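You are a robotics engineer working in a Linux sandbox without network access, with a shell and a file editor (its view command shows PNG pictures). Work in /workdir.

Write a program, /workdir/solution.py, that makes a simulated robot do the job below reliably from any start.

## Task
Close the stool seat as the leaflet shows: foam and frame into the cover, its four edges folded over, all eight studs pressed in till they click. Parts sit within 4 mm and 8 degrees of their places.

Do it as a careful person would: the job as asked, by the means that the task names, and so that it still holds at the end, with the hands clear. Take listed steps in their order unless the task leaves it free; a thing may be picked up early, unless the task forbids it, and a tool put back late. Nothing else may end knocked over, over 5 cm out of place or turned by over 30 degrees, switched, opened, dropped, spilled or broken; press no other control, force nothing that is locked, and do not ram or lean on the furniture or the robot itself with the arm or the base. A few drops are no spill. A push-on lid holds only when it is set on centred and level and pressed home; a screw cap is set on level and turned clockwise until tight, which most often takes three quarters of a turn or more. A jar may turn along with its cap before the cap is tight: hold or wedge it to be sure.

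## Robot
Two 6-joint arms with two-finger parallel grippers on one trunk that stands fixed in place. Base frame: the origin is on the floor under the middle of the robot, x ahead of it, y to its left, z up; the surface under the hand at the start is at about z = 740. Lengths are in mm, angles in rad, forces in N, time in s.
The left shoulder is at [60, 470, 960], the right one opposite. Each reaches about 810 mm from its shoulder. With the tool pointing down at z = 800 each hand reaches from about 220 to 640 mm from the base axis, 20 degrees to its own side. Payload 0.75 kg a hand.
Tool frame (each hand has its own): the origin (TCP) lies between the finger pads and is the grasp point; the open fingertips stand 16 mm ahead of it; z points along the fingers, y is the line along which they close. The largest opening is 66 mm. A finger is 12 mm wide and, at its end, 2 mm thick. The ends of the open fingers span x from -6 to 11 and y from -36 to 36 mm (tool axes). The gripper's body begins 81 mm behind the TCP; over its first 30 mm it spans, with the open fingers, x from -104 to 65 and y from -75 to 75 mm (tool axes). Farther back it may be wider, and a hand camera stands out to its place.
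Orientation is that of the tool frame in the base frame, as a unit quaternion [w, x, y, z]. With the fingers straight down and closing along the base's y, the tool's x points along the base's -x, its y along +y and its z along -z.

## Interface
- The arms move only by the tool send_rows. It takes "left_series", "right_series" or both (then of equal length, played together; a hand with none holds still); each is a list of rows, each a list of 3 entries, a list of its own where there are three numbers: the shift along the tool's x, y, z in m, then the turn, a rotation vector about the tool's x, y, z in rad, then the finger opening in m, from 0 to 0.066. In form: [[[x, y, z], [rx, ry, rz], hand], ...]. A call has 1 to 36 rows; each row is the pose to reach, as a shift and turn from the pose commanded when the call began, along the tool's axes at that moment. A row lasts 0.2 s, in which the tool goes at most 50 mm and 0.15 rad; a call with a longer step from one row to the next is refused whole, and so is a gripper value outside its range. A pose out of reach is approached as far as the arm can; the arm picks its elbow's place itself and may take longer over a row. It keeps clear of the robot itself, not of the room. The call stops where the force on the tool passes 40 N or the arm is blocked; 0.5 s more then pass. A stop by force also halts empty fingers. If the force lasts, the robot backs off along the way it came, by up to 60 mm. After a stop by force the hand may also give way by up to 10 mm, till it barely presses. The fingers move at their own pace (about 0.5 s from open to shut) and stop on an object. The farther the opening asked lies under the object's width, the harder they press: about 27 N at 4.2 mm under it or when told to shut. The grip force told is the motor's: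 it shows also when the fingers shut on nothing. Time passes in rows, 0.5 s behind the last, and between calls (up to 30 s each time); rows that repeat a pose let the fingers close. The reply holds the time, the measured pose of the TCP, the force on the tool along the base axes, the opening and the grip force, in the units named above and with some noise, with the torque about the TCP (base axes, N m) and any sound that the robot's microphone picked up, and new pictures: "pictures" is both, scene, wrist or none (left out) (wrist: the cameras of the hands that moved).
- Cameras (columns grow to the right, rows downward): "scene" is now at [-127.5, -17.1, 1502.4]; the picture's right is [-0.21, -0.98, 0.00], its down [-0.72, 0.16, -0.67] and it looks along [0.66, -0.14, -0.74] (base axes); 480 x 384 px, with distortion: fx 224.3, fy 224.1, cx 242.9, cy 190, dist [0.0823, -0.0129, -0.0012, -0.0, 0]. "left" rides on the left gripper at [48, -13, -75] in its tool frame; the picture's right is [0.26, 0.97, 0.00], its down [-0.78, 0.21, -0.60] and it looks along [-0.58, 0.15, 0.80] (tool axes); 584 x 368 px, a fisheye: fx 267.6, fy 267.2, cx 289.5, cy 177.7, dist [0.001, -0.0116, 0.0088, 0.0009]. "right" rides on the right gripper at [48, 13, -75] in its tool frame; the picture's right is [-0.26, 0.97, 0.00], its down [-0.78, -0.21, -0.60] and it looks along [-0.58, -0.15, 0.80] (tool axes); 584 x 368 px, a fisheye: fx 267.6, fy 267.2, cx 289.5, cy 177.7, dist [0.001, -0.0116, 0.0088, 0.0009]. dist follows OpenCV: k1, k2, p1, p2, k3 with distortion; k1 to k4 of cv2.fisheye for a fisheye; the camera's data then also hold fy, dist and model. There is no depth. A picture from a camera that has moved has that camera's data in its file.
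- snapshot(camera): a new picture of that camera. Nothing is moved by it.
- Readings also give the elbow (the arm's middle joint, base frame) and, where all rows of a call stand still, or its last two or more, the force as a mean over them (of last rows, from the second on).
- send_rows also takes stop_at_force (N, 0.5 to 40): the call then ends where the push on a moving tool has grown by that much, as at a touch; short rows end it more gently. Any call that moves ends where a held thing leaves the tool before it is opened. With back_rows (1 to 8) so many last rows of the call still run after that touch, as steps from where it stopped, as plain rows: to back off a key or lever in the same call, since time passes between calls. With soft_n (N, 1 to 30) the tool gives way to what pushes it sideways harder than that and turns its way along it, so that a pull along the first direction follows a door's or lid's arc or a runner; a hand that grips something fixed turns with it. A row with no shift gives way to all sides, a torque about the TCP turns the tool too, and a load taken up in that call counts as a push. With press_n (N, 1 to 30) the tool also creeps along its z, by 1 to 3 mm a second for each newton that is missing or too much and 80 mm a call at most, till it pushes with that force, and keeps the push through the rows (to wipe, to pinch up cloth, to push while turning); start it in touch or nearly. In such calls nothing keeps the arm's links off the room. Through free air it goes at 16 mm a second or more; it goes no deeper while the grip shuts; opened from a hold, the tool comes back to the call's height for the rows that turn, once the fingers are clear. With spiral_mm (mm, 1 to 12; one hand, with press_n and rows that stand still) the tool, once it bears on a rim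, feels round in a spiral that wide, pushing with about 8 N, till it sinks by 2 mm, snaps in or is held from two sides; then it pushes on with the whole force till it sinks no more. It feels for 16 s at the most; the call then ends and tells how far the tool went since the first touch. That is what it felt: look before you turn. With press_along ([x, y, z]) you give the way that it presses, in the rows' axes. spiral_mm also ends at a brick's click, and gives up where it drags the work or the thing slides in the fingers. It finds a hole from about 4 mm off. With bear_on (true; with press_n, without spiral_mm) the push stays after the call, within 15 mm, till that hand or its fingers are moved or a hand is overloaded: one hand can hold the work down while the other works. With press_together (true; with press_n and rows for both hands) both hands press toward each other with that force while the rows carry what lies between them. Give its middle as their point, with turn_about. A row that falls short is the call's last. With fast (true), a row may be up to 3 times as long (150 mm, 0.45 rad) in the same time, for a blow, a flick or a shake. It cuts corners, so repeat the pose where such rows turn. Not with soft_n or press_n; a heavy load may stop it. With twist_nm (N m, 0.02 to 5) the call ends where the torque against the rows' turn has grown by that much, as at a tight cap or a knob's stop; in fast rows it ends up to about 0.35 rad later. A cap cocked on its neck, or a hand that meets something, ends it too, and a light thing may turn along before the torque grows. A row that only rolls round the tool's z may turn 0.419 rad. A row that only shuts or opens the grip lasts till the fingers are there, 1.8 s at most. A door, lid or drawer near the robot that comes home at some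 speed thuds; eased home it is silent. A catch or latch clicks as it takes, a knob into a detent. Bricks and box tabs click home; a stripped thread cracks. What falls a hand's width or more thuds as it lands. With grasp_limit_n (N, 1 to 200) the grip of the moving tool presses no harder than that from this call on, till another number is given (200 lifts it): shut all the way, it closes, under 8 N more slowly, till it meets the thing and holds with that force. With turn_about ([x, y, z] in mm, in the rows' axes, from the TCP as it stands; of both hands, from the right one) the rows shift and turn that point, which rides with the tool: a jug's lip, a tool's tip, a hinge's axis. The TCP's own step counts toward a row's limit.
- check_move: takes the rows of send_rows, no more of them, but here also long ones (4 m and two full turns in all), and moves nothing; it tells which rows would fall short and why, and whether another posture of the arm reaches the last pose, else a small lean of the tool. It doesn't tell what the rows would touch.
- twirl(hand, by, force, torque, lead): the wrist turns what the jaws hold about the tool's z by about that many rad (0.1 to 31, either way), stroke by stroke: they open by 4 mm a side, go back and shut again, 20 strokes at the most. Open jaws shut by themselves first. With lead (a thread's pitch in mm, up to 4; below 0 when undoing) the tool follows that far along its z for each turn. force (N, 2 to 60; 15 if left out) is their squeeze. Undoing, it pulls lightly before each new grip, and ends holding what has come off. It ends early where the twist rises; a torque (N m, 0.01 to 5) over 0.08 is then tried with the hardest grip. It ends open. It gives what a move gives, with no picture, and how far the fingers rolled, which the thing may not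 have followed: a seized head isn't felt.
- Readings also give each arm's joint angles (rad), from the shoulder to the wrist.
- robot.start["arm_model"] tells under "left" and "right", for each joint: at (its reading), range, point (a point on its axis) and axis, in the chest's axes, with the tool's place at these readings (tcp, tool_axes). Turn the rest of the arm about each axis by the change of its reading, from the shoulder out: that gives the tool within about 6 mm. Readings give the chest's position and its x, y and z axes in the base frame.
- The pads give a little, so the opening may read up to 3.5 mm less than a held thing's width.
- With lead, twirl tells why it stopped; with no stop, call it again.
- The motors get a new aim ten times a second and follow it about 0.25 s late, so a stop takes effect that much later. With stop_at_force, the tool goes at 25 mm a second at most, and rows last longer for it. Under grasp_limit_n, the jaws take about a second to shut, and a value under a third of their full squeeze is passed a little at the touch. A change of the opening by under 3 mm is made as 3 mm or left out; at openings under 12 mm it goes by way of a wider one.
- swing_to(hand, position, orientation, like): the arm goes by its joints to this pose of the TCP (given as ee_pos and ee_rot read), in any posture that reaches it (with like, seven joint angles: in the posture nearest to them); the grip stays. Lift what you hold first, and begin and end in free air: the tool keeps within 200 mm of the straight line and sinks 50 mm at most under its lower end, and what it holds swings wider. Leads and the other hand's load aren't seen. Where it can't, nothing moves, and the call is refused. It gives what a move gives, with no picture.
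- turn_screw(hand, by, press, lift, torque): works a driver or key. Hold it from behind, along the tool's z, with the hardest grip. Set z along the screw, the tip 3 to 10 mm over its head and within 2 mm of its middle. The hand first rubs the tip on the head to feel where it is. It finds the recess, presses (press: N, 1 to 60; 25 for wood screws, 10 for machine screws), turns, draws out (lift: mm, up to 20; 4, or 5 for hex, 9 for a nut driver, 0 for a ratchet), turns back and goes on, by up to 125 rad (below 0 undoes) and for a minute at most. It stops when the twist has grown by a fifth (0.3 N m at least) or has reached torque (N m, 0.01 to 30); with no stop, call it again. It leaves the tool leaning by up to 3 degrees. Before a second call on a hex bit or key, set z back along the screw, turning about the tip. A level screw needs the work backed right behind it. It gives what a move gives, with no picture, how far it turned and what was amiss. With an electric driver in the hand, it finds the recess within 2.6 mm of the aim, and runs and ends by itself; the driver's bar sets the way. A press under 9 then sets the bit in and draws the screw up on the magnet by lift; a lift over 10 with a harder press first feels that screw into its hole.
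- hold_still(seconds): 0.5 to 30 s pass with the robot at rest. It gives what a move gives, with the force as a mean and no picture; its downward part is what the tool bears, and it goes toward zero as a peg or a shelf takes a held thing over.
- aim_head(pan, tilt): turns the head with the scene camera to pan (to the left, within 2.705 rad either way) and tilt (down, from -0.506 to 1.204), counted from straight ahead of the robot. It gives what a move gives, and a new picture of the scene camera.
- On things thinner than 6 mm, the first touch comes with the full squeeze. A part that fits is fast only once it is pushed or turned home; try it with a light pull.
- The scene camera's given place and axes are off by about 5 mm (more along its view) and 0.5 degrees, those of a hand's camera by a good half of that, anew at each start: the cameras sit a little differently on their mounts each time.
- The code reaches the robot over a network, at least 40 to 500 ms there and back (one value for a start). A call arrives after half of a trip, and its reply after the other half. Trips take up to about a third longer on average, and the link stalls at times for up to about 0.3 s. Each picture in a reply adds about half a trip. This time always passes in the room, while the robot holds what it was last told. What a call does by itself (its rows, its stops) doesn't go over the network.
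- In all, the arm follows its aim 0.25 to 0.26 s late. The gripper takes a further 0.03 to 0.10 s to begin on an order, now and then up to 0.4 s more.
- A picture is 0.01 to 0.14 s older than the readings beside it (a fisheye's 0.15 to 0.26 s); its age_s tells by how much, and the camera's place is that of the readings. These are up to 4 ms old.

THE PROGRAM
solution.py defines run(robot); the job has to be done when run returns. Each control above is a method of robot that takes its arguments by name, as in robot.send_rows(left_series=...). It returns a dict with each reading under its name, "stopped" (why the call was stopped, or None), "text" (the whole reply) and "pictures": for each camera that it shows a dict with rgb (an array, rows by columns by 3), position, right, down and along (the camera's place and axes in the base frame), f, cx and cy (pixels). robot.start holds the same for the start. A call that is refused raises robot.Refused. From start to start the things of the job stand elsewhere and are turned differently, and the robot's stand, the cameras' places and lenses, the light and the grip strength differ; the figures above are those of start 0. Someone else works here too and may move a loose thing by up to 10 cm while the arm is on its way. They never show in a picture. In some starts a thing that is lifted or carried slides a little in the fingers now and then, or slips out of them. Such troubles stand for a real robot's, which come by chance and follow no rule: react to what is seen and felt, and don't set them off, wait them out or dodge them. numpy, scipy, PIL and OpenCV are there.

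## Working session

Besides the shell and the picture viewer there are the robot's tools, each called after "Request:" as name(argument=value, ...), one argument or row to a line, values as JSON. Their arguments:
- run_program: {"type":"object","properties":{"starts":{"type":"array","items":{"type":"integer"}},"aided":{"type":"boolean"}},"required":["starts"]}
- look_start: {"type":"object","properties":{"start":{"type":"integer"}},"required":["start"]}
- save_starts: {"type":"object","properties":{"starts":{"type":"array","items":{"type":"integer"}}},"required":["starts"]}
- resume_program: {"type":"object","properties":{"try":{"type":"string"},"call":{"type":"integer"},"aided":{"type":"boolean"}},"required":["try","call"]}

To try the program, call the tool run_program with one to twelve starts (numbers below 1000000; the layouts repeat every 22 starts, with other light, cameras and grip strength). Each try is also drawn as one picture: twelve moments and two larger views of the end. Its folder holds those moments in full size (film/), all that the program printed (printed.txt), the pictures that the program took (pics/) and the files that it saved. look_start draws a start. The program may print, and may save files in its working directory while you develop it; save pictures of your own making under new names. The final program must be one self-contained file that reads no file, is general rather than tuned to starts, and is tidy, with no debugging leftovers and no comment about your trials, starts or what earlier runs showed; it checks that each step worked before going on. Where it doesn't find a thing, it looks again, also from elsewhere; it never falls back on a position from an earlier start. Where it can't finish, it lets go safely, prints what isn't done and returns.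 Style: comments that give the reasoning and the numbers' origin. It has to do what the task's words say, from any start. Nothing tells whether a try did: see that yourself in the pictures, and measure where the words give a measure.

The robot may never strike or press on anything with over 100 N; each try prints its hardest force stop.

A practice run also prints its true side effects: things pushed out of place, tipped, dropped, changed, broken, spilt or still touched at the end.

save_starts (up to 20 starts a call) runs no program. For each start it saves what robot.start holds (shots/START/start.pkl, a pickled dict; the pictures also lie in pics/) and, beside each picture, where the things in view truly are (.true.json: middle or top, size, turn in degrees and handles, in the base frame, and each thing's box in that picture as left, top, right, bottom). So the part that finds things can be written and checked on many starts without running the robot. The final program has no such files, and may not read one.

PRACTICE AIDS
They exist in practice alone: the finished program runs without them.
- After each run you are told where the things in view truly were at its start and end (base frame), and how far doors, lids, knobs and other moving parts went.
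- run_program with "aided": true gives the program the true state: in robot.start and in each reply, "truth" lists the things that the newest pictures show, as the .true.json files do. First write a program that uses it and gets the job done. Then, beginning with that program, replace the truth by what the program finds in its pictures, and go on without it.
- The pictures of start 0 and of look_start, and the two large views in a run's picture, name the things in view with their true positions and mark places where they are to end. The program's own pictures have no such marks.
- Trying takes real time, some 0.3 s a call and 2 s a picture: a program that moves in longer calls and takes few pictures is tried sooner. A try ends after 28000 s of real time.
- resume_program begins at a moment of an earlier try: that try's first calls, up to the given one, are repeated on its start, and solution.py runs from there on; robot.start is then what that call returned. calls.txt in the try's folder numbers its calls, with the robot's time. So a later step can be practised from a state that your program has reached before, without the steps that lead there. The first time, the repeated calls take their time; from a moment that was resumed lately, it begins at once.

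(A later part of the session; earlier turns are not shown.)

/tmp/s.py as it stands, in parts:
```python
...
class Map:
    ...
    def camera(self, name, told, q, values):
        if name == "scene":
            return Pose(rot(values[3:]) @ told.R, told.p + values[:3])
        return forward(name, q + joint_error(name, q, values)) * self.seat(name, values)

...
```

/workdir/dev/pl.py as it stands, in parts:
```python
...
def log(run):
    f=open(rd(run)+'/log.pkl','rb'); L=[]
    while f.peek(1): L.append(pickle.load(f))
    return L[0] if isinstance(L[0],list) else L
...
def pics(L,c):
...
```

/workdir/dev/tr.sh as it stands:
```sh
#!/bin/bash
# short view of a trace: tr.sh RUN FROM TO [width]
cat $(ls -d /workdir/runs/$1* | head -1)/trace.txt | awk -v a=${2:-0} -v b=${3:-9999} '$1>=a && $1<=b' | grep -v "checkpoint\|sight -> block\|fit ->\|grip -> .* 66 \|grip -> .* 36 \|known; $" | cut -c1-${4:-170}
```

```bash
cd /workdir; cat src/80_setting.py
```

```text
# ---------------------------------------------------------------- the studs

STUD_GAP = 36                   # 8 mm to spare on either side of a head
LEANS = range(-35, 56, 5)       # beyond these, the gripper's body or its camera meets the table
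# Held at these leans a stud goes in with the camera seeing both its pin and the eyelet.
SETTING_LEANS = 15 * DEG, 58 * DEG
RAISED = 5.0                    # how much higher a stud stands while the frame is held up beside it
# Where the pin is tried (along the view, aside): its cone finds the hole from 1.8 mm off, and
# the picture tells distance worst. Glare makes the dark stud look smaller, so 1 mm too far off.
MISSES = ((1, 0), (-0.8, 0), (2.8, 0), (1, 1.8), (1, -1.8))


def setting_lean(held):
    """The lean at which the tool has the stud it holds upright."""
    return np.arctan2(-held.R[0, 2], -held.R[2, 2])


def settable(held):
    return abs(held.R[1, 2]) < 0.2 and SETTING_LEANS[0] - 0.01 < setting_lean(held) < SETTING_LEANS[1]


def stand_off(tool):
    """From where a hand looks at a stud before it goes for it."""
    return tool.back(40) + 25 * UP


def stud_grips(stud):
    """Costs and tool poses for taking a stud, cheapest first.

    It is taken by the sides of its head. One that lies awkwardly can also be taken
    askew, or end to end (28 mm), but only to be laid down again."""
    axis, grips = stud.R[:, 2], []
    lying = abs(axis[2]) < 0.9
    skews = [0, 15, -15, 30, -30] + [90, 78, -78] * bool(abs(axis[2]) < 0.2) if lying else range(0, 180, 10)
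    for skew, way, lean, up in itertools.product(skews, (0, np.pi), LEANS, (1.2, 3.5)):
        middle = stud.p - 7 * axis * (lying and abs(skew) > 45)
        tool = pinned(tool_axes(bearing(axis) * lying + way + skew * DEG, lean * DEG), PINCH, middle + up * UP)
        held = ~tool * stud
        if settable(held):
            cost = ((setting_lean(held) / DEG - 30) / 20) ** 2
        else:       # it has to be laid down and taken anew, so its head should come off the table
            cost = 8 + abs(lean - 25) / 60 + (min(abs(skew), 35) / 5 if lying
                                              else max(abs(setting_lean(held)) / DEG - 130, 0) / 4)
        grips.append((cost + up / 4, tool))
    return sorted(grips, key=lambda grip: grip[0])


class Studder(Upholsterer):
    """Sets the studs into their holes and presses them home."""

    # ------------------------------------------------------------ taking a stud

    def view_cost(self, arm, tool, stud, obstacles):
        """How badly the hand's camera would show a stud: partly hidden, or merging with another."""
        eye = tool(self.map.seat(arm.hand).p)
        points = stud.pose.p + 12 * np.c_[RING, np.zeros(12)]
        merging = any(off_ray(other.pose.p, eye, stud.pose.p) < 21 for other in self.studs if other is not stud)
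        return 8 * obstacles.hide(eye, points).mean() + 3 * merging

    def plan_stud(self, stud):
        """The best cost, arm and tool pose for taking a stud. Grips that have failed count as worse."""
        choice = np.inf, None, None
        for arm in self.arms.values():
            if np.linalg.norm(stud.pose.p - shoulder(arm.hand)) > 830:
                continue
            around, balls = self.obstacles(arm, (stud, self.other(arm))), hand_balls(arm.hand, STUD_GAP)
            for cost, tool in stud_grips(stud.pose):
                if cost >= choice[0]:
                    break
                cost += self.cost(arm, [tool, tool.back(25), stand_off(tool)], balls, around, 8, 0)
                if cost < choice[0]:
                    cost += self.view_cost(arm, stand_off(tool), stud, around)
                    cost += 2 * sum(max(1 - tool.apart(old, 40) / 45, 0) for old in self.tried)
                if cost < choice[0]:
                    choice = cost, arm, tool
        return choice

    def make_room(self, stud):
        """Draws the seat off a stud that lies too close to it for any grip."""
        cover = self.things["cover"]
        for y in (0, 60, -60, 130, -130, 200, -200):
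            self.things["cover"] = goal = level(PLATE + HINGE[1] + 30, y, 90 * DEG)
            arm = self.plan_stud(stud)[1]
            self.things["cover"] = cover
            if arm and np.linalg.norm(self.room_toward(goal.p)) > 15:
                return self.draw_cover(goal.p)

    def rake(self, stud):
        """Pushes a stud out of a tight place. The shut fingers wedge in behind it, 6 mm over the floor."""
        arm, spot = self.nearest(stud), np.r_[stud.pose.p[:2], self.floor(stud.pose.p[None])[0] + 6]
        around, balls = self.obstacles(arm, (stud, self.other(arm))), hand_balls(arm.hand, 0)
        ring = np.vstack([np.c_[radius * RING, np.zeros((12, 2))] for radius in (15, 25, 35)])
        taken = ring[around.gaps(ring + np.r_[spot, 0]) < 0, :3]
        away, options = bearing(unit(shoulder(arm.hand) - spot) - unit(taken).sum(0)), []
        for turn, azimuth, lean, tip, behind in self.random.uniform([-1, -np.pi, -0.5, -0.5, 4],
                                                                    [1, np.pi, 0.7, 0.5, 16], (3000, 5)):
            way = heading(away + turn)
            tool = pinned(tool_axes(azimuth, lean) @ rot(tip * OUT), TIP, spot - behind * way)
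            tools = [tool + 50 * UP, tool, tool + (behind + 20) * way]
            options.append((self.cost(arm, tools, balls, around, 6, 0) + 2 * turn**2 - behind / 2, tools))
        (above, behind, ahead), = best(options, "a stud is cornered")
        self.make_way(arm, above)
        arm.grip(0)
        self.travel(arm, above)
        arm.reach(above.toward(behind, 0.55), 6)
        arm.go(behind, ahead, pace=3, free=False)
        arm.go(ahead + 50 * UP, pace=8, free=False)
        stud.pose += ahead.p - behind.p
        stud.sure, stud.pin = False, 0

    def nearest(self, stud):
        return self.arms["left" if stud.pose.p[1] > 0 else "right"]

    def choose_stud(self):
        """The plain ones come first, which clears the way to the others; those that have failed last."""
        self.studs = [stud for stud in self.studs if stud.sure or self.failures(stud) < 2]
        if not self.studs:
            self.sweep(1, 14)
        if not self.studs:
            raise Trouble("no loose stud is to be seen")
        return min(self.studs, key=lambda s: (self.failures(s), not s.sure, self.plan_stud(s)[0] // 3, s.pose.p[0]))

    def see_stud(self, arm, stud, within):
        """Takes a stud's pose from a new picture. It may have been moved, or have been a shadow."""
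        pic = arm.look()
        if stud.aboard:
            self.sight(pic, "cover")
        seen = [s for s in self.note_studs(pic, 240) if s.sure]
        again = min(seen, key=lambda s: np.linalg.norm(s.pose.p - stud.pose.p), default=None)
        if again is None or np.linalg.norm(again.pose.p - stud.pose.p) > within:
            self.studs = [s for s in self.studs if s is not stud]
            raise Trouble("a stud is not where it was")
        return again

    def study(self, stud):
        """Looks at a stud from near, from one side after another, until its pin has shown."""
        arm, sides = self.nearest(stud), []
        for _ in range(3):
            hiding, seat, options = self.obstacles(arm, (stud,)), self.map.seat(arm.hand), []
            for tool in self.views(arm, stud.pose.p, (150, 200), 500, (10, 50), 20):
                side = unit(tool(seat.p) - stud.pose.p)
                options.append((abs(side[2] - 0.7) + max([side @ s for s in sides], default=0)
                                + self.view_cost(arm, tool, stud, hiding) / 2, tool, side))
            tool, side = best(options, "no place to look at a stud from")
            sides.append(side)
            arm.grip(66)
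            self.travel(arm, tool)
            stud = self.see_stud(arm, stud, 20)
            if stud.pin >= 8 or stud.pose.tilt > 170 * DEG and len(sides) > 1:
                break
        return stud

    def take_stud(self):
        stud = self.choose_stud()
        self.sought.append(stud.pose.p)
        known = stud.pin >= 8 or stud.sure and stud.pose.tilt < 30 * DEG
        if not known or self.failures(stud) > 1 or self.plan_stud(stud)[0] == np.inf:
            stud = self.study(stud)
        for _ in range(2):
            if self.plan_stud(stud)[0] == np.inf and not stud.aboard:
                self.make_room(stud)
            cost, arm, tool = self.plan_stud(stud)
            if cost == np.inf or self.failures(stud) > 5:
                self.rake(stud)
                raise Trouble("no grip took a stud where it lay")
            self.tried.append(tool)
            self.make_way(arm, tool)
            arm.grip(STUD_GAP)
            self.travel(arm, stand_off(tool))
            before, stud = stud.pose, self.see_stud(arm, stud, 20)
            if stud.pose.R[:, 2] @ before.R[:, 2] > np.cos(12 * DEG):
                break
        # Seen from the hand that is to take it, its neighbours are known to a millimetre too.
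        shift = stud.pose.p - before.p
        balls, around = hand_balls(arm.hand, STUD_GAP), self.obstacles(arm, (stud,))
        if self.cost(arm, [tool + shift], balls, around, 5, -1.5) == np.inf:
            raise Trouble("a stud is harder to get at than it seemed")
        arm.reach((tool + shift).back(25), 8, within=3)
        stud = self.see_stud(arm, stud, 6)
        tool += stud.pose.p - before.p
        arm.go(tool.back(8), pace=4)
        arm.settle(tool, 1, PINCH)
        if not 16 < arm.grip(0) < (21.5 if settable(~tool * stud.pose) else 30):
            raise Trouble("the fingers missed a stud's head")
        self.studs.remove(stud)
        self.tried.pop()
        self.sought.pop()
        arm.carry("stud", stud.pose)
        arm.go(tool + 25 * UP, tool.back(30) + 60 * UP, pace=10)
        return arm

    def see_held(self, arm):
        """Finds the stud in the fingers, which let it turn and slide but not move across them.

        Against the dark base plate it hardly shows; then what was seen before holds.
        Gives the picture, with the stud masked, and whether it showed."""
        pic = arm.look(2)
        tool, lean, fits = arm.pose, setting_lean(arm.held), []
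        for turn in 0, 15, -15, 30, -30:
            # The stud's own axes are laid so that its y is the line along which the fingers close.
            guess = Pose(rot_y(np.pi + lean + turn * DEG), arm.held.p * [1, 0, 1])
            fits.append(fit_stud(pic, tool * guess, [2, 1.5, 2], [2, 8, 0.01], 3))
            if fits[-1].share > 0.9 and fits[-1].count > 20:
                break
        fit = max(fits, key=lambda fit: fit.score)
        if fit.share > 0.78 and fit.score > 14:     # its distance scatters by 1 mm, so that is averaged unless it has slid
            before = tool(arm.held.p)
            share = 0.5 * (off_ray(before, pic.camera.p, fit.pose.p) < 0.8)
            arm.held = ~tool * (fit.pose + share * (before - fit.pose.p))
        arm.mask(pic, 4)
        for shape in STUD_HEAD, STUD_PIN:
            uv = np.round(pic.project((tool * arm.held)(shape))).astype(np.int32)
            cv2.fillConvexPoly(pic.free, cv2.convexHull(uv), 0)
            cv2.polylines(pic.free, [cv2.convexHull(uv)], True, 0, 5)
        return pic, fit.score > 10

    def lay_down(self, arm):
        """Lays a stud on free table, with its head towards the arm, from where it can be taken well."""
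        options = []
        around = [self.obstacles(arm, (self.other(arm), *skip)) for skip in ((), ("table",))]
        balls, lean_held = hand_balls(arm.hand, STUD_GAP), setting_lean(arm.held) / DEG
        # The lean that leaves it most nearly on its side.
        lean = min(LEANS, key=lambda lean: abs(abs(wrap(lean_held - lean, 360)) - 85) + abs(lean) / 10)
        for place in grid(range(320, 521, 40), -SIDE[arm.hand] * np.arange(220, 390, 40), [TABLE + 12.5]):
            room = around[1].gaps(np.r_[place, 0][None])[0]
            for azimuth in np.arange(12) * 30 * DEG if room > 40 else ():
                tool = pinned(tool_axes(azimuth, lean * DEG), arm.held.p, place)
                axis = (tool * arm.held).R[:, 2]
                again = pinned(tool_axes(bearing(axis), LEANS[0] * DEG), PINCH, place - UP)
                options.append((self.cost(arm, [tool, tool + 70 * UP, again, stand_off(again)], balls, around[0], 8, 0)
                                + 40 / room, tool))
        tool, = best(options, "no place to lay a stud down")
        self.travel(arm, tool + 50 * UP)
        arm.reach(tool + 12 * UP, 8)
        arm.go(tool, pace=3, free=False)
        stud = Stud(arm.pose * arm.held, False)
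        self.studs.append(stud)
        arm.grip(STUD_GAP)
        arm.go(tool.back(25) + 10 * UP, tool.back(50) + 40 * UP, pace=8)
        return stud

    # ------------------------------------------------------------ setting it

    def plan_setting(self, arm):
        """A free hole, and the tool's azimuth there.

        First come those on the arm's own side, and of them those by the base plate, which leaves
        least choice. A hole that has given trouble is left for later, and then tried from another side."""
        obstacles, balls, options = self.obstacles(arm, (self.other(arm),)), hand_balls(arm.hand, STUD_GAP), []
        for k, turn in itertools.product(set(range(8)) - self.filled, range(-90, 91, 10)):
            place = self.eyelet(k).p - self.depth(arm) * UP
            azimuth = bearing(place - shoulder(arm.hand)) + turn * DEG
            tool = pinned(self.upright(arm, azimuth), arm.held(PIN_TIP), place)
            options.append((self.cost(arm, [tool, tool + 60 * UP], balls, obstacles, 8, -1)
                            + abs(turn) / 100 + place[1] * SIDE[arm.hand] / 30 + place[0] / 60
                            + self.settings[k] * self.random.uniform(2, 4), k, azimuth))
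        return best(options, "no free hole is within the %s arm's reach" % arm.hand)

    def depth(self, arm):
        """How far the pin can go in before the fingertips or the head come down on the cover."""
        fingers = moved_balls(hand_balls(arm.hand, STUD_GAP)[:20], ~arm.held)
        return min((fingers[:, 2] - fingers[:, 3]).min() - PIN_TIP[2] - 0.5, 13.5)

    def upright(self, arm, azimuth):
        """The tool's axes with which the stud it holds is upright."""
        R = tool_axes(azimuth, setting_lean(arm.held))
        return rot(np.cross(R @ arm.held.R[:, 2], UP)) @ R

    def see_eyelet(self, arm, k):
        """Where the pin has to go: the frame's hole, as far as the eyelet over it allows."""
        pic, _ = self.see_held(arm)
        fit = self.fit_eyelet(pic, k)
        if not fit:
            self.note_studs(pic, 200)       # one may be in it, or lie on it
            if self.settings[k] > 1:
                self.park(arm)
                self.smooth(self.other(arm), next(j for j in range(4) if k in EDGE_HOLES[j]))
            raise Trouble("an eyelet does not show")
        offset = self.things["cover"].R @ ((self.frame_seat(HOLES[k]) - HOLES[k]) * [1, 1, 0])
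        return fit.pose.p + offset * min(1, 2 / (np.linalg.norm(offset) + 1e-9))

    def lower(self, arm, hole):
        """Creeps the pin's tip down a line through a hole. Tells whether it went in.

        A pin that meets the frame, 4 mm under the eyelet, pushes that into the foam, at about
        1.2 N a millimetre. That shows by steps that come out short, and by the force's rise;
        friction alone accounts for up to 4 mm and 3 N."""
        tip, short, forces = arm.held(PIN_TIP), 0.0, []
        self.dbg = []
        for height in np.r_[6, 4, 2.5, 1, -0.5, -2, np.linspace(-3.5, -self.depth(arm), 6)]:
            now = arm.pose(tip)
            place = np.r_[now[:2] + 0.8 * (hole - now)[:2], np.clip(hole[2] + height, now[2] - 3, now[2] - 0.5)]
            arm.creep(tip, place)
            short += (arm.pose(tip) - place)[2] * (height < -4)
            forces.append(arm.force[2])
            self.dbg.append(np.r_[arm.pose(tip) - hole, short, arm.force[2]])
            if short + 0.7 * (forces[-1] - np.median(forces[:7])) > 7:
                return False
        return np.linalg.norm((arm.pose(tip) - hole)[:2]) < 3

    def set_stud(self):
        if len(self.filled) == len(HOLES):      # the one that was missed has shown up in its hole
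            return
        arm = self.holder("stud") or self.take_stud()
        arm.trials += 1
        if abs(arm.held.R[1, 2]) < 0.2 and not self.see_held(arm)[1] and settable(arm.held) and arm.trials < 4:
            raise Trouble("the stud does not show in the fingers")
        if not settable(arm.held) or arm.trials > 3:
            return self.study(self.lay_down(arm))
        try:
            k, azimuth = self.plan_setting(arm)
        except Trouble:
            self.draw_cover(NEAR)
            k, azimuth = self.plan_setting(arm)
        self.settings[k] += 1

        def over(height):
            """The tool's pose with the pin's tip that high over the eyelet."""
            return pinned(self.upright(arm, azimuth), arm.held(PIN_TIP), eyelet + height * UP)

        eyelet = self.eyelet(k).p
        self.make_way(arm, over(35))
        # From no flatter than this, the bright seat is behind the stud.
        steep = pinned(tool_axes(azimuth, min(setting_lean(arm.held), 32 * DEG)), arm.held(PIN_TIP), eyelet + 35 * UP)
        self.travel(arm, steep if within_range(inverse(arm.hand, steep)) else over(35))
        eyelet = self.see_eyelet(arm, k)
        arm.go(over(30))
        for miss in MISSES:
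            arm.go(over(14), pace=6)
            arm.reach(over(8), 4, within=2.5, point=arm.held(PIN_TIP))
            eyelet = self.see_eyelet(arm, k)
            if self.lower(arm, eyelet + rot_z(azimuth) @ [*miss, 0]):
                break
            arm.go(arm.pose + 18 * UP, pace=4, free=False)
        else:
            raise Trouble("a stud does not go into its hole")
        arm.grip(STUD_GAP)
        self.filled.add(k)
        arm.go(arm.pose.back(12) + 4 * UP, arm.pose.back(25) + 20 * UP, pace=6, free=False)
        self.see_seated(arm, k)

    def see_seated(self, arm, k, raised=0.0):
        """Checks that hole k has its stud, and gives that one's pose. If not, it is to be looked for there."""
        pic = arm.look()
        fit = self.fit_seated(pic, k, raised, 11)       # a press can have shifted the seat
        if not fit:
            self.filled.discard(k)
            self.note_studs(pic)
            missing = Stud(self.socket(k), False)
            if k not in self.filled and not missing.among(self.studs):
                self.studs.append(missing)
            raise Trouble("a stud is not in its hole")
        return fit.pose

    # ------------------------------------------------------------ pressing

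    def plan_press(self, k):
        """The arm that presses stud k with its axes, and how the other one holds the frame meanwhile.

        The foam gives under a press before the stud does. Held beside the stud, the
        frame stays up; once the long rails are fast, the cover holds it."""
        cover, top = self.things["cover"], self.socket(k)(7 * UP)
        presser = self.arms["left" if top[1] > cover.p[1] else "right"]
        holder, sx, sy = self.other(presser), *np.sign(HOLES[k][:2])
        obstacles, balls = self.obstacles(presser, ("studs", holder)), hand_balls(presser.hand, 0)
        if k < 4:
            ways = [tool_axes(cover.yaw + (sx > 0) * np.pi + turn * DEG, lean * DEG)
                    for lean in (35, 42, 49) for turn in (0, 15, -15, 30, -30)]
        else:
            ways = [tool_axes(bearing(top - shoulder(presser.hand)), lean * DEG) for lean in range(0, 41, 10)]
        R, = best([(self.cost(presser, [pinned(R, TIP, top + z * UP) for z in (-3, 35)], balls, obstacles, 5, 0)
                    + 0.2 * i, R) for i, R in enumerate(ways)], "a stud is out of reach")
        if k >= 4:
            return presser, R, None
        obstacles, balls = self.obstacles(holder, ("cover", "studs", presser)), hand_balls(holder.hand, 66)
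        hooks = [pinned(tool_axes((sx < 0) * np.pi, lean * DEG) @ rot_z(np.pi), TIP, [55 * sx, 99 * sy, 55])
                 for lean in (30, 36, 42)]
        hook, = best([(self.cost(holder, [cover * hook + z * UP for z in (-5, 45)], balls, obstacles, 5) + 0.5 * i, hook)
                      for i, hook in enumerate(hooks)], "the frame's rail is out of reach")
        return presser, R, hook

    def clamp(self, arm, hook, k):
        """Shuts the fingers on the frame's rail beside stud k, from the window and from outside.

        The edge cannot bend below level, so the frame is raised a little against it."""
        arm.grip(66)
        self.travel(arm, self.things["cover"] * hook + 45 * UP)
        self.things["cover"] += (self.see_seated(arm, k).p - self.socket(k).p) * [1, 1, 0]
        tool = self.things["cover"] * hook
        arm.reach(tool + 22 * UP, 6, within=2)
        arm.go(tool, pace=4)
        if not 46 < arm.grip(0) < 58:
            raise Trouble("the fingers missed the frame's rail")
        arm.heave(2.5)

    def snaps(self):
        return sum(arm.snaps for arm in self.arms.values())

    def fastened(self):
        return self.snaps() - sum(arm.pops for arm in self.arms.values())

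    def press_stud(self, k):
        """Presses stud k until it is heard to snap, or harder than that takes."""
        presser, R, hook = self.plan_press(k)
        holder = self.other(presser)
        if hook:
            self.park(presser)
            self.clamp(holder, hook, k)
        else:
            self.make_way(presser, self.socket(k))
        presser.grip(0)
        self.travel(presser, pinned(R, TIP, self.socket(k)(42 * UP)))
        stud = self.see_seated(presser, k, RAISED if hook else 0)
        if hook and stud.p[2] < self.socket(k).p[2] + RAISED:       # the frame has only tipped in the fingers
            holder.heave(2)
            stud = self.see_seated(presser, k, RAISED + 2)
        self.things["cover"] += (stud.p - self.socket(k).p) * [1, 1, 0]
        tool, before = pinned(R, TIP, stud(7 * UP)), self.snaps()
        presser.go(tool + 20 * UP, tool + 9 * UP, pace=6)
        presser.settle(tool + 5 * UP)
        presser.go(tool + -3 * UP, pace=4, free=False)
        for _ in range(8):      # they snap at 14 to 19 N
            if self.snaps() > before or presser.force[2] > 24:
                break
            presser.push(-4 * UP)
        if hook and self.snaps() == before:     # with the head down on the level edge, the frame has to come up
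            holder.heave(2)
        if self.snaps() > before:
            self.clicked.add(k)
        presser.go(tool + 22 * UP, tool.back(30) + 40 * UP, pace=8, free=False)
        if hook:
            self.park(presser)
            holder.grip(66)
            holder.go(holder.pose + 45 * UP, pace=8, free=False)
```

```bash
cd /workdir; cat src/90_job.py; dev/tr.sh 067_start73 425 620
```

```text
# ---------------------------------------------------------------- the job

class Job(Studder):
    def attempt(self, what, step, *arguments, tries=4):
        """Does a step; after a trouble it gets clear, looks round and tries again."""
        for left in reversed(range(tries)):
            try:
                return step(*arguments)
            except (Trouble, self.robot.Refused) as trouble:
                print("%s: %s" % (what, trouble))
                if not left:
                    raise Trouble(what) from trouble
                self.recover()

    def get_clear(self):
        """Lets go of all but a load, and takes both hands up and aside."""
        for arm in sorted(self.arms.values(), key=lambda arm: arm.width):
            for step in (self.draw_back, self.park):
                try:
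                    step(arm)
                except (Trouble, self.robot.Refused) as trouble:
                    print("getting clear: %s" % trouble)

    def draw_back(self, arm):
        if not arm.holds and arm.gap == 0 and arm.width > 8:
            arm.grip(min(arm.width + 16, 66))
        if arm.pose.p[2] < TABLE + 130:
            arm.go(arm.pose + 60 * UP, pace=8, free=False)
        arm.resync()

    def give_up(self):
        self.get_clear()
        for arm in self.arms.values():
            try:
                if arm.holds:
                    (self.lay_down if arm.holds == "stud" else self.set_aside)(arm)
            except (Trouble, self.robot.Refused) as trouble:
                print("setting the %s down: %s" % (arm.holds, trouble))
        self.get_clear()

    def recover(self):
        self.get_clear()
        try:
            self.locate(*(name for name in PARTS if name in self.things and name not in self.handled))
        except Trouble as trouble:
            print("looking round: %s" % trouble)

    def set_studs(self):
        while len(self.filled) < len(HOLES):
            self.attempt("setting a stud", self.set_stud, tries=12)
        self.studs = []

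    def press_studs(self):
        """One that has not snapped is pressed again at once, or its neighbours would lever out.

        Which one has popped out cannot be heard, so after a pop all are pressed in turn."""
        presses = [0] * len(HOLES)
        while self.fastened() < len(HOLES) or 0 in presses:
            k = min(range(len(HOLES)), key=lambda k: presses[k] + 0.5 if k in self.clicked else presses[k] // 2)
            if presses[k] > 7:
                raise Trouble("pressing all studs home")
            presses[k] += 1
            self.attempt("pressing a stud", self.press_home, k)

    def press_home(self, k):
        self.set_studs()        # one may have been found missing
        self.draw_cover(NEAR)
        self.press_stud(k)

    def run(self):
        self.attempt("looking round", self.survey)
        for name in "foam", "frame":
            self.attempt("putting the %s in" % name, self.put_in, name, tries=6)
        for k in 1, 3, 0, 2:        # the long edges first, as on the leaflet
            self.attempt("folding an edge", self.fold, k)
        self.set_studs()
        self.press_studs()
        self.park()


def run(robot):
    job = Job(robot)
    try:
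        job.run()
    except Trouble as trouble:
        job.give_up()
        print("Not done: %s, and all after it." % trouble)
 425       note_studs -> 1 known; (362 -338 748 t90 p17)
 425     see_stud -> stud(361.9 -338.1 748.5 y-56.8 t90.2) sure=True pin=17T(367 -346 750 t90)
 429     grip -> right 0 18.5 at [ 362.63 -339.84  746.8 ] F[-3.1 -3.1  3.1]
 431   see_held -> held[ 2.55 -0.38 13.17] lean 55.5 True world(353.4 -323.4 830.9 y-74.9 t90.7) tip[ 363.87 -341.59  831.11]T(358 -331 832 t90)
 431   plan_setting -> [0, 2.243914816579726]
 433     see_held -> held[ 2.3  -0.57 14.08] lean 58.3 True world(265.9 77.7 862.3 y128.8 t26.5) tip[271.93  70.57 843.52]T(272 73 856 t23)
 433   see_eyelet -> [271.76  71.78 808.92]
 437     see_held -> held[ 2.   -0.68 15.01] lean 57.3 True world(270.9 72.2 837.0 y128.5 t0.7) tip[270.81  72.46 815.95]T(276 69 829 t3)
 437   see_eyelet -> [271.36  71.68 809.46]
 449   lower -> True 0.4@6.0/0.0 1.3@2.9/0.0 0.8@2.1/0.0 0.5@2.0/0.0 0.5@-1.1/0.0 0.4@-1.7/0.0 0.5@-2.2/0.0 0.9@-3.9/1.3 1.1@-7.7/0.6 0.9@-8.7/1.4 1.1@-9.6/3.3 0.8@-12.6/
 452   TROUBLE in see_seated a stud is not in its hole
 452 recover
 457   locate -> cover(374.5 0.9 740.2 y90.1 t0.0)T(377 1 764 y-90 t0)
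 457 set_stud
 457   take_stud
 457     study stud(272.6 71.4 814.1 y90.0 t0.0) sure=False pin=0
 460         sight -> cover n184/328 s0.85 (374.3 -0.1 741.4 y90.0 t0.3)T(377 1 764 y-90 t0)
 460       TROUBLE in see_stud a stud is not where it was
 460 recover
 464   locate -> cover(374.5 0.9 740.2 y90.1 t0.0)T(377 1 764 y-90 t0)
 464 set_stud
 464   take_stud
 464     sweep 1 14
 465       locate -> cover(374.5 0.9 740.2 y90.1 t0.0)T(377 1 764 y-90 t0)
 469       note_studs -> 1 known; (594 169 745 t89 p16)
 472       note_studs -> 1 known; (591 167 746 t87 p16)
 472     see_stud -> stud(591.3 167.4 746.0 y-91.4 t87.4) sure=True pin=16T(595 176 750 t90)
 474       note_studs -> 1 known; (592 168 749 t88 p16)
 474     see_stud -> stud(591.7 168.5 748.7 y-92.6 t88.4) sure=True pin=16T(595 176 750 t90)
 478     grip -> left 0 18.5 at [592.67 166.11 746.41] F[-16.    7.2   3.8]
 480   see_held -> held[ 3.26  0.63 12.18] lean 114.5 True world(592.0 181.9 835.7 y-74.6 t89.5) tip[592.37 202.93 835.51]T(596 188 836 t91)
 480   lay_down left
 486   study stud(361.9 297.7 753.5 y53.9 t84.6) sure=False pin=0
 489       note_studs -> 1 known; (362 294 748 t90 p10)
 489     see_stud -> stud(362.1 293.9 748.1 y-121.1 t90.4) sure=True pin=10T(363 291 750 t90)
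 489 set_stud
 489   take_stud
 492       note_studs -> 1 known; (361 297 748 t90 p16)
 492     see_stud -> stud(361.1 296.7 748.0 y-121.0 t90.3) sure=True pin=16T(363 291 750 t90)
 494       note_studs -> 1 known; (362 297 749 t90 p16)
 494     see_stud -> stud(361.5 296.6 748.9 y-120.7 t90.1) sure=True pin=16T(363 291 750 t90)
 498     grip -> left 0 18.5 at [359.72 294.59 746.2 ] F[-3.3  0.8  2.9]
 500   see_held -> held[ 2.85  0.62 11.72] lean 55.4 True world(369.4 312.0 832.0 y-145.7 t90.8) tip[358.43 294.06 832.3 ]T(371 306 832 t90)
 500   plan_setting -> [6, -1.6298865155088793]
 502     see_held -> held[ 2.62  0.76 12.12] lean 54.8 True world(432.4 109.0 864.4 y-93.3 t22.7) tip[432.77 117.09 845.06]T(436 113 858 t23)
 502   see_eyelet -> [431.54 115.52 808.73]
 506     see_held -> held[ 2.86  0.62 11.36] lean 55.5 True world(430.3 116.1 837.9 y-93.9 t0.6) tip[430.44 116.23 816.94]T(433 117 829 t1)
 506   see_eyelet -> [432.78 114.92 809.35]
 518   lower -> True 1.6@6.5/0.0 0.5@4.7/0.0 0.1@2.3/0.0 0.4@0.6/0.0 0.6@0.3/0.0 0.3@-1.1/0.0 0.4@-1.4/0.0 0.8@-7.9/-3.5 0.7@-8.1/-3.2 0.3@-9.9/-3.6 0.4@-11.5/-3.5 0.6@-1
 521   see_seated -> (433.3 113.3 814.7 y90.1 t2.8)T(436 116 807 t0)
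 521 set_stud
 521   take_stud
 521     sweep 1 14
 523       locate -> cover(375.1 0.6 740.1 y89.9 t0.0)T(378 0 764 y-91 t0)
 556   TROUBLE in take_stud no loose stud is to be seen
 556 recover
 561   locate -> cover(375.0 0.6 740.1 y90.0 t0.0)T(378 0 764 y-91 t0)
 561 set_stud
 561   take_stud
 561     sweep 1 14
 562       locate -> cover(375.0 0.6 740.1 y90.0 t0.0)T(378 0 764 y-91 t0)
 566       note_studs -> 1 known; (574 108 745 t86 p14)
 569       note_studs -> 1 known; (569 112 748 t89 p17)
 569     see_stud -> stud(569.4 112.4 748.1 y3.0 t88.6) sure=True pin=17T(567 111 750 t90)
 571       note_studs -> 1 known; (569 112 748 t90 p17)
 571     see_stud -> stud(569.1 112.5 747.8 y25.9 t89.8) sure=True pin=17T(567 111 750 t90)
 576     grip -> left 0 19.9 at [570.17 112.82 745.13] F[-6.7  4.8  3.3]
 577   lay_down left
 584   study stud(361.4 298.6 753.8 y-145.3 t84.8) sure=False pin=0
 587       note_studs -> 1 known; (359 293 747 t90 p1)
 587     see_stud -> stud(358.9 293.4 746.6 y40.0 t89.5) sure=True pin=1T(371 302 750 t90)
 590       note_studs -> 1 known; (365 303 747 t92 p2)
 590     see_stud -> stud(364.6 302.9 747.1 y-135.2 t92.5) sure=True pin=2T(371 302 750 t90)
 592       note_studs -> 1 known; (366 295 750 t90 p15)
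 592     see_stud -> stud(366.0 294.5 749.9 y45.5 t90.2) sure=True pin=15T(371 302 750 t90)
 592 set_stud
 592   take_stud
 595       note_studs -> 1 known; (362 297 746 t90 p16)
 595     see_stud -> stud(361.9 297.1 745.8 y45.4 t90.2) sure=True pin=16T(371 302 750 t90)
 597       note_studs -> 1 known; (362 296 749 t90 p16)
 597     see_stud -> stud(361.6 296.2 748.5 y44.9 t90.2) sure=True pin=16T(371 302 750 t90)
 607     grip -> left 0 18.5 at [363.71 297.67 745.99] F[ 0.9 -2.8 -0.8]
 609   see_held -> held[ 3.58  0.35 11.2 ] lean 56.3 True world(347.8 285.6 832.7 y61.2 t91.1) tip[363.18 299.88 833.08]T(358 291 833 t90)
 609   plan_setting -> [2, 0.10882392436154165]
 611     see_held -> held[ 3.63  0.38 10.88] lean 56.0 True world(486.2 73.6 860.8 y6.3 t23.9) tip[477.73  72.49 841.62]T(486 71 854 t23)
 611   see_eyelet -> [477.    69.65 808.79]
 615     see_held -> held[ 3.73  0.34 10.67] lean 55.8 True world(476.2 70.5 837.3 y6.2 t0.3) tip[476.22  70.57 816.27]T(478 69 829 t1)
 615   see_eyelet -> [478.05  69.1  809.01]
```

```bash
cd /workdir/dev; cat ms.py; cat pl.py; python3 ms.py 2 1.5 067_start73:437,452,460,457; echo done
```

```text
# multi-run sheet: ms.py cols zoom RUN:n,n,n ...
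from pl import *
ims=[]
for a in sys.argv[3:]:
    run,ns=a.split(':'); ps=pics(run,None)
    for n in ns.split(','):
        im=zoom(ps[int(n)].rgb,float(sys.argv[2])); cv2.putText(im,run[-3:]+' '+n,(3,14),0,.5,(255,255,0)); ims.append(im)
save('/workdir/view/a.png',tile(ims,int(sys.argv[1])))
import sys; sys.path.insert(0,'/workdir/dev')
from runner import *
def rd(run): return sorted(glob.glob(f'/workdir/runs/{run}*'),key=len)[0]
def log(run):
    f=open(rd(run)+'/log.pkl','rb'); L=[]
    while f.peek(1): L.append(pickle.load(f))
    return L[0] if isinstance(L[0],list) else L
def ck(run,n):
    fs=[f for f in sorted(glob.glob(rd(run)+'/ck_[0-9]*.pkl')) if int(f[-8:-4])<=n]
    return restore(fs[-1],None)
def pics(L,c):
    if isinstance(L,str): L=log(L)
    out={}
    for e in L:
        for h,d in (e['reply'].get('pictures') or {}).items():
            p=Picture(h,d)
            if h!='scene':
                if h+'_finger_gap' not in e['reply']: continue
                p.q=read_joints(e['reply'],h); p.gap=e['reply'][h+'_finger_gap']
            p.n=e['n']; p.truth=e['reply'].get('truth'); p.tag=e.get('tag'); p.reply=e['reply']
            if c is not None:
                c.map.correct(p)
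                if h!='scene': c.arms[h].mask(p,4)
            out[p.n]=p
    return out
def at(c,L,n):
    "sets the arms' readings to those of call n"
    for a in c.arms.values():
        R=[e['reply'] for e in L if e['n']<=n and a.hand+'_ee_pos' in e['reply']]
        if R: a.take(R[-1])
def sheet(run,ns,out='/workdir/view/a.png',cols=3,k=1):
    ps=pics(run,None); ims=[]
    for n in ns:
        im=zoom(ps[n].rgb,k); cv2.putText(im,str(n),(3,14),0,.5,(255,255,0)); ims.append(im)
    save(out,tile(ims,cols))
def draw(pic,fit,k=2):
    im=zoom(pic.rgb,k); uv=pic.pixels(fit.points)
    dots(im,uv[fit.good],k,(0,255,0)); dots(im,uv[fit.seen&~fit.good],k,(255,0,0)); return im
if __name__=='__main__':
    sheet(sys.argv[1],[int(n) for n in sys.argv[4:]],cols=int(sys.argv[2]),k=float(sys.argv[3]))
done
```

```bash
cd /workdir; dev/tr.sh 067_start73 615 800 | head -90
```

```text
 615     see_held -> held[ 3.73  0.34 10.67] lean 55.8 True world(476.2 70.5 837.3 y6.2 t0.3) tip[476.22  70.57 816.27]T(478 69 829 t1)
 615   see_eyelet -> [478.05  69.1  809.01]
 625   lower -> False 2.3@5.2/0.0 0.6@3.7/0.0 1.2@2.6/0.0 1.2@1.8/0.0 0.8@0.7/0.0 0.5@-3.2/0.0 1.0@-5.0/0.0 0.2@-5.1/0.4 0.7@-6.3/1.6 0.5@-7.8/3.0 Fz[ 4  4  2  3  3  4  4
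 629     see_held -> held[ 3.74  0.3  10.64] lean 56.1 True world(478.2 69.4 837.8 y6.5 t0.2) tip[478.1   69.34 816.8 ]T(480 68 829 t0)
 629   see_eyelet -> [478.27  69.18 808.82]
 641   lower -> True 0.5@7.6/0.0 0.5@3.1/0.0 0.4@2.9/0.0 0.7@1.0/0.0 0.6@-2.0/0.0 0.4@-2.3/0.0 0.5@-3.9/0.0 0.5@-4.9/0.6 0.5@-7.9/0.3 0.4@-9.3/0.5 0.3@-10.7/1.3 0.8@-12.6
 644   see_seated -> (481.2 69.7 814.9 y90.0 t2.0)T(481 68 807 t0)
 644 draw_cover [367.   0. 740.]
 644 press_stud 0
 645   clamp right (44.4 99.0 67.4 y0.0 t150.0) 0
 647     see_seated -> (272.0 70.4 813.6 y90.0 t0.4)T(277 70 807 t0)
 650     grip -> right 0 52.9 at [276.16  54.71 794.83] F[1.1 1.4 5.6]
 660   grip -> left 0 0.0 at [323.02 441.23 994.7 ] F[ 0.2 -1.  -3.1]
 662   see_seated -> (272.9 64.2 820.2 y90.0 t0.6)T(277 68 813 t1)
 668   push -> left at [274.14  62.39 831.21] F[-1.9  3.1 13.7]
 669     !! heard snap stopped None press_stud/push
 669   push -> left at [273.62  62.31 829.41] F[-1.  -2.  16.6]
 673 draw_cover [367.   0. 740.]
 673 press_stud 1
 674   clamp left (-44.4 99.0 67.4 y-180.0 t150.0) 1
 677     see_seated -> (271.7 -73.2 813.1 y90.0 t0.9)T(274 -71 807 t0)
 680     grip -> left 0 52.9 at [275.13 -58.02 794.26] F[ 1.4 -0.2  6.6]
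 690   grip -> right 0 0.0 at [ 325.03 -442.31  994.46] F[6.3 0.  2.8]
 692   see_seated -> (269.7 -68.2 820.7 y90.0 t0.8)T(273 -70 813 t1)
 700   push -> right at [270.58 -65.82 831.3 ] F[-4.5 -3.  14. ]
 701     !! heard snap stopped None press_stud/push
 701   push -> right at [269.68 -65.55 829.88] F[ 1.5  4.2 18.2]
 705 draw_cover [367.   0. 740.]
 705 press_stud 2
 706   clamp right (43.2 -99.0 66.2 y0.0 t144.0) 2
 709     see_seated -> (473.6 68.5 813.6 y90.0 t0.4)T(478 67 807 t0)
 712     grip -> right 0 52.9 at [469.74  54.14 794.15] F[ 1.2 -0.5  6.7]
 724   grip -> left 0 0.0 at [326.67 443.33 995.8 ] F[ 5.1 -0.2  1.8]
 726   see_seated -> (472.1 65.2 819.8 y90.0 t1.0)T(476 67 813 t1)
 737   push -> left at [474.23  62.9  832.05] F[-1.1 -0.5 13.6]
 738     !! heard snap stopped None press_stud/push
 738   push -> left at [473.86  63.55 830.33] F[ 0.9 -1.  16.7]
 742 draw_cover [367.   0. 740.]
 742 press_stud 3
 743   clamp left (-43.2 -99.0 66.2 y-180.0 t144.0) 3
 746     see_seated -> (477.3 -71.9 813.4 y90.0 t0.6)T(480 -72 807 t0)
 750     grip -> left 0 54.0 at [474.51 -56.07 793.  ] F[-10.1  11.5   3.2]
 757   grip -> right 0 0.0 at [ 324.71 -442.84  996.56] F[ 3.4 -0.1 -1.1]
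 759   see_seated -> (476.8 -70.4 819.1 y90.0 t1.4)T(480 -73 812 t1)
 766   push -> right at [478.71 -68.33 830.56] F[ 3.8  2.5 12.8]
 767   push -> right at [478.76 -69.23 829.18] F[ 4.2  2.3 14.4]
 768   push -> right at [476.72 -68.99 825.34] F[ 4.2  3.  16.3]
 769   push -> right at [476.21 -69.11 824.52] F[ 3.4  5.4 19.6]
 770     !! heard snap stopped None press_stud/push
 770   push -> right at [475.87 -68.42 823.77] F[13.4 12.  22.6]
 774 draw_cover [367.   0. 740.]
 774 press_stud 4
 775   grip -> left 0 0.0 at [473.36 -59.35 852.4 ] F[ 4.9 -6.9 -4.8]
 777   see_seated -> (317.4 114.2 813.6 y90.0 t0.8)T(321 115 807 t0)
 782   push -> left at [318.39 113.49 821.1 ] F[ 1.2 -0.7 15.6]
 783     !! heard snap stopped None press_stud/push
 783   push -> left at [317.84 113.49 820.38] F[ 0.8 -1.2 20.5]
 784 draw_cover [367.   0. 740.]
 784 press_stud 5
 785   grip -> right 0 0.0 at [ 328.03 -440.83  995.91] F[9.5 1.5 0.5]
 787   see_seated -> (316.8 -117.7 813.7 y90.0 t1.4)T(319 -119 807 t0)
 792     !! heard snap stopped None press_stud/push
 792   push -> right at [ 317.23 -117.01  820.89] F[ 1.1  2.3 17.8]
 793 draw_cover [367.   0. 740.]
 793 press_stud 6
 794   grip -> left 0 0.0 at [328.19 440.42 994.2 ] F[ 9.  -1.2  0.1]
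 796   see_seated -> (433.5 114.9 813.4 y90.0 t0.7)T(437 114 807 t0)
 800     !! heard snap stopped None press_stud/push
 800   push -> left at [433.79 113.77 820.29] F[ 5.  -6.2 17. ]
```

View /workdir/view/a.png

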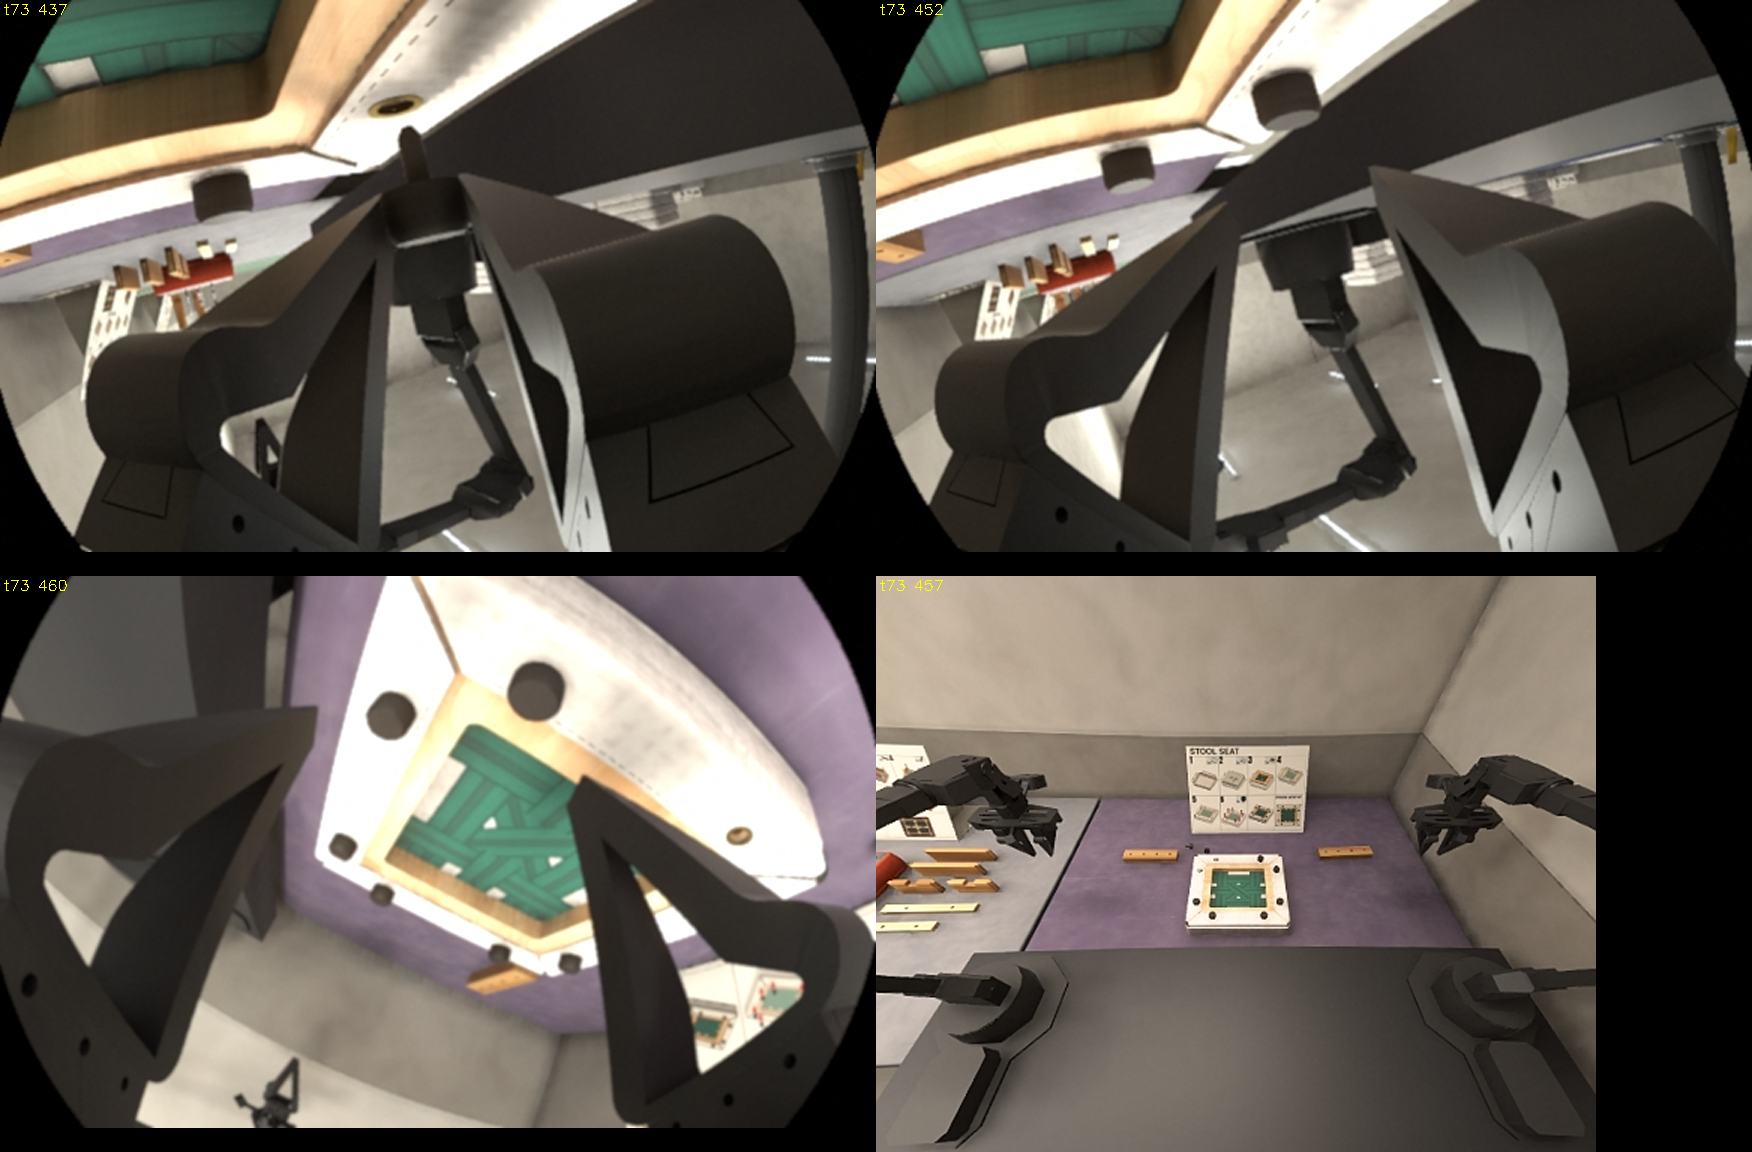

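```bash
cd /workdir/dev; awk '$1>=521 && $1<=566' ../runs/067_start73/trace.txt | cut -c1-200 | grep -v checkpoint | head -70; ls ../runs/067_start73 | grep ck_ | tr '\n' ' '; cat > t_sw.py <<'E'
from pl import *
L=log('067_start73'); ps=pics(L,None)
ns=[n for n in ps if 521<=n<=566]; print(ns)
for n in ns:
    t=[x for x in (ps[n].truth or []) if 'stud' in str(x.get('name',''))]
    print(n,ps[n].name,np.round(ps[n].camera.p),[ (np.round(x.get('middle',x.get('top'))).tolist(),x.get('box')) for x in t if x.get('middle',x.get('top'))[2]<790])
E
python3 t_sw.py
```

```text
 521   see_seated -> (433.3 113.3 814.7 y90.1 t2.8)T(436 116 807 t0)
 521 set_stud
 521   take_stud
 521     sweep 1 14
 523       locate -> cover(375.1 0.6 740.1 y89.9 t0.0)T(378 0 764 y-91 t0)
 524       grip -> left 66 65.5 at [325.88 441.68 992.67] F[ 8.7 -0.6  0. ]
 526       note_studs -> 0 known; 
 526       grip -> left 66 65.5 at [538.3  462.46 823.44] F[-10.9   5.1   2.1]
 528         sight -> block left n45/72 s0.98 (539.9 302.3 740.4 y90.7 t0.2)
 528       note_studs -> 0 known; 
 529       grip -> right 66 65.5 at [ 324.26 -441.82  996.64] F[ 2.1 -0.7  2.2]
 532         sight -> block left n34/72 s1.00 (540.3 301.7 739.5 y90.1 t0.4)
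 532       note_studs -> 0 known; 
 532       grip -> left 66 65.5 at [327.01 439.93 992.83] F[ 8.9 -1.3  0.7]
 535       note_studs -> 0 known; 
 535       grip -> left 66 65.5 at [305.53 128.62 928.13] F[-6.   8.9 -1.7]
 537       note_studs -> 0 known; 
 537       grip -> right 66 65.5 at [ 329.18 -439.72  995.09] F[9.2 1.8 3.3]
 539         sight -> block right n69/72 s0.96 (553.5 -367.6 741.2 y92.7 t0.5)
 539       note_studs -> 0 known; 
 539       grip -> left 66 65.5 at [554.66 186.86 871.98] F[-9.8  6.7  1.6]
 541       note_studs -> 0 known; 
 541       grip -> left 66 65.5 at [590.43 478.45 849.76] F[10.4 -3.2 -4. ]
 543       note_studs -> 0 known; 
 543       grip -> right 66 65.5 at [ 471.46 -279.99  835.5 ] F[ 0.1 -0.2  3.7]
 545         sight -> block left n71/72 s0.99 (539.8 302.0 742.1 y90.5 t0.2)
 545       note_studs -> 0 known; 
 545       grip -> right 66 65.5 at [226.3   20.98 858.48] F[1.8 1.9 4. ]
 547         sight -> block right n67/72 s1.00 (553.0 -369.6 739.6 y93.3 t0.2)
 547       note_studs -> 0 known; 
 547       grip -> left 66 65.5 at [332.52 478.69 841.34] F[ 8.3 -1.9 -4.2]
 549         sight -> block left n51/72 s0.96 (541.2 302.9 739.7 y91.1 t0.4)
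 549       note_studs -> 0 known; 
 549       grip -> right 66 65.5 at [ 567.38 -469.07  850.37] F[ 6.2  0.8 -4.2]
 552       note_studs -> 0 known; 
 552       grip -> right 66 65.5 at [ 629.98 -104.27  841.97] F[-16.4  -8.4   1.3]
 554       note_studs -> 0 known; 
 554       grip -> right 66 65.5 at [ 682.58 -499.27  828.  ] F[2.7 0.4 3.4]
 556       note_studs -> 0 known; 
 556   TROUBLE in take_stud no loose stud is to be seen
 556 recover
 561   locate -> cover(375.0 0.6 740.1 y90.0 t0.0)T(378 0 764 y-91 t0)
 561 set_stud
 561   take_stud
 561     sweep 1 14
 562       locate -> cover(375.0 0.6 740.1 y90.0 t0.0)T(378 0 764 y-91 t0)
 562       grip -> left 66 65.5 at [324.05 440.99 994.83] F[ 2.7  0.3 -0.6]
 564       note_studs -> 0 known; 
 564       grip -> left 66 65.5 at [552.87 476.77 848.6 ] F[-10.6   2.9   0.7]
 566         sight -> block right n35/72 s1.00 (555.1 -369.2 740.9 y93.3 t0.2)
 566       note_studs -> 1 known; (574 108 745 t86 p14)
ck_0000.pkl ck_0064.pkl ck_0105.pkl ck_0136.pkl ck_0151.pkl ck_0173.pkl ck_0198.pkl ck_0212.pkl ck_0246.pkl ck_0278.pkl ck_0287.pkl ck_0318.pkl ck_0355.pkl ck_0394.pkl ck_0420.pkl ck_0457.pkl ck_0464.pkl ck_0489.pkl ck_0521.pkl ck_0561.pkl ck_0592.pkl ck_0644.pkl ck_0673.pkl ck_0705.pkl ck_0742.pkl ck_0774.pkl ck_0784.pkl ck_0793.pkl ck_0801.pkl [521, 523, 526, 528, 532, 535, 537, 539, 541, 543, 545, 547, 549, 552, 554, 556, 561, 562, 564, 566]Traceback (most recent call last):
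  File "/workdir/dev/t_sw.py", line 6, in <module>
    print(n,ps[n].name,np.round(ps[n].camera.p),[ (np.round(x.get('middle',x.get('top'))).tolist(),x.get('box')) for x in t if x.get('middle',x.get('top'))[2]<790])
                                                                                                                               ~~~~~~~~~~~~~~~~~~~~~~~~~~~~^^^
TypeError: 'NoneType' object is not subscriptable
```

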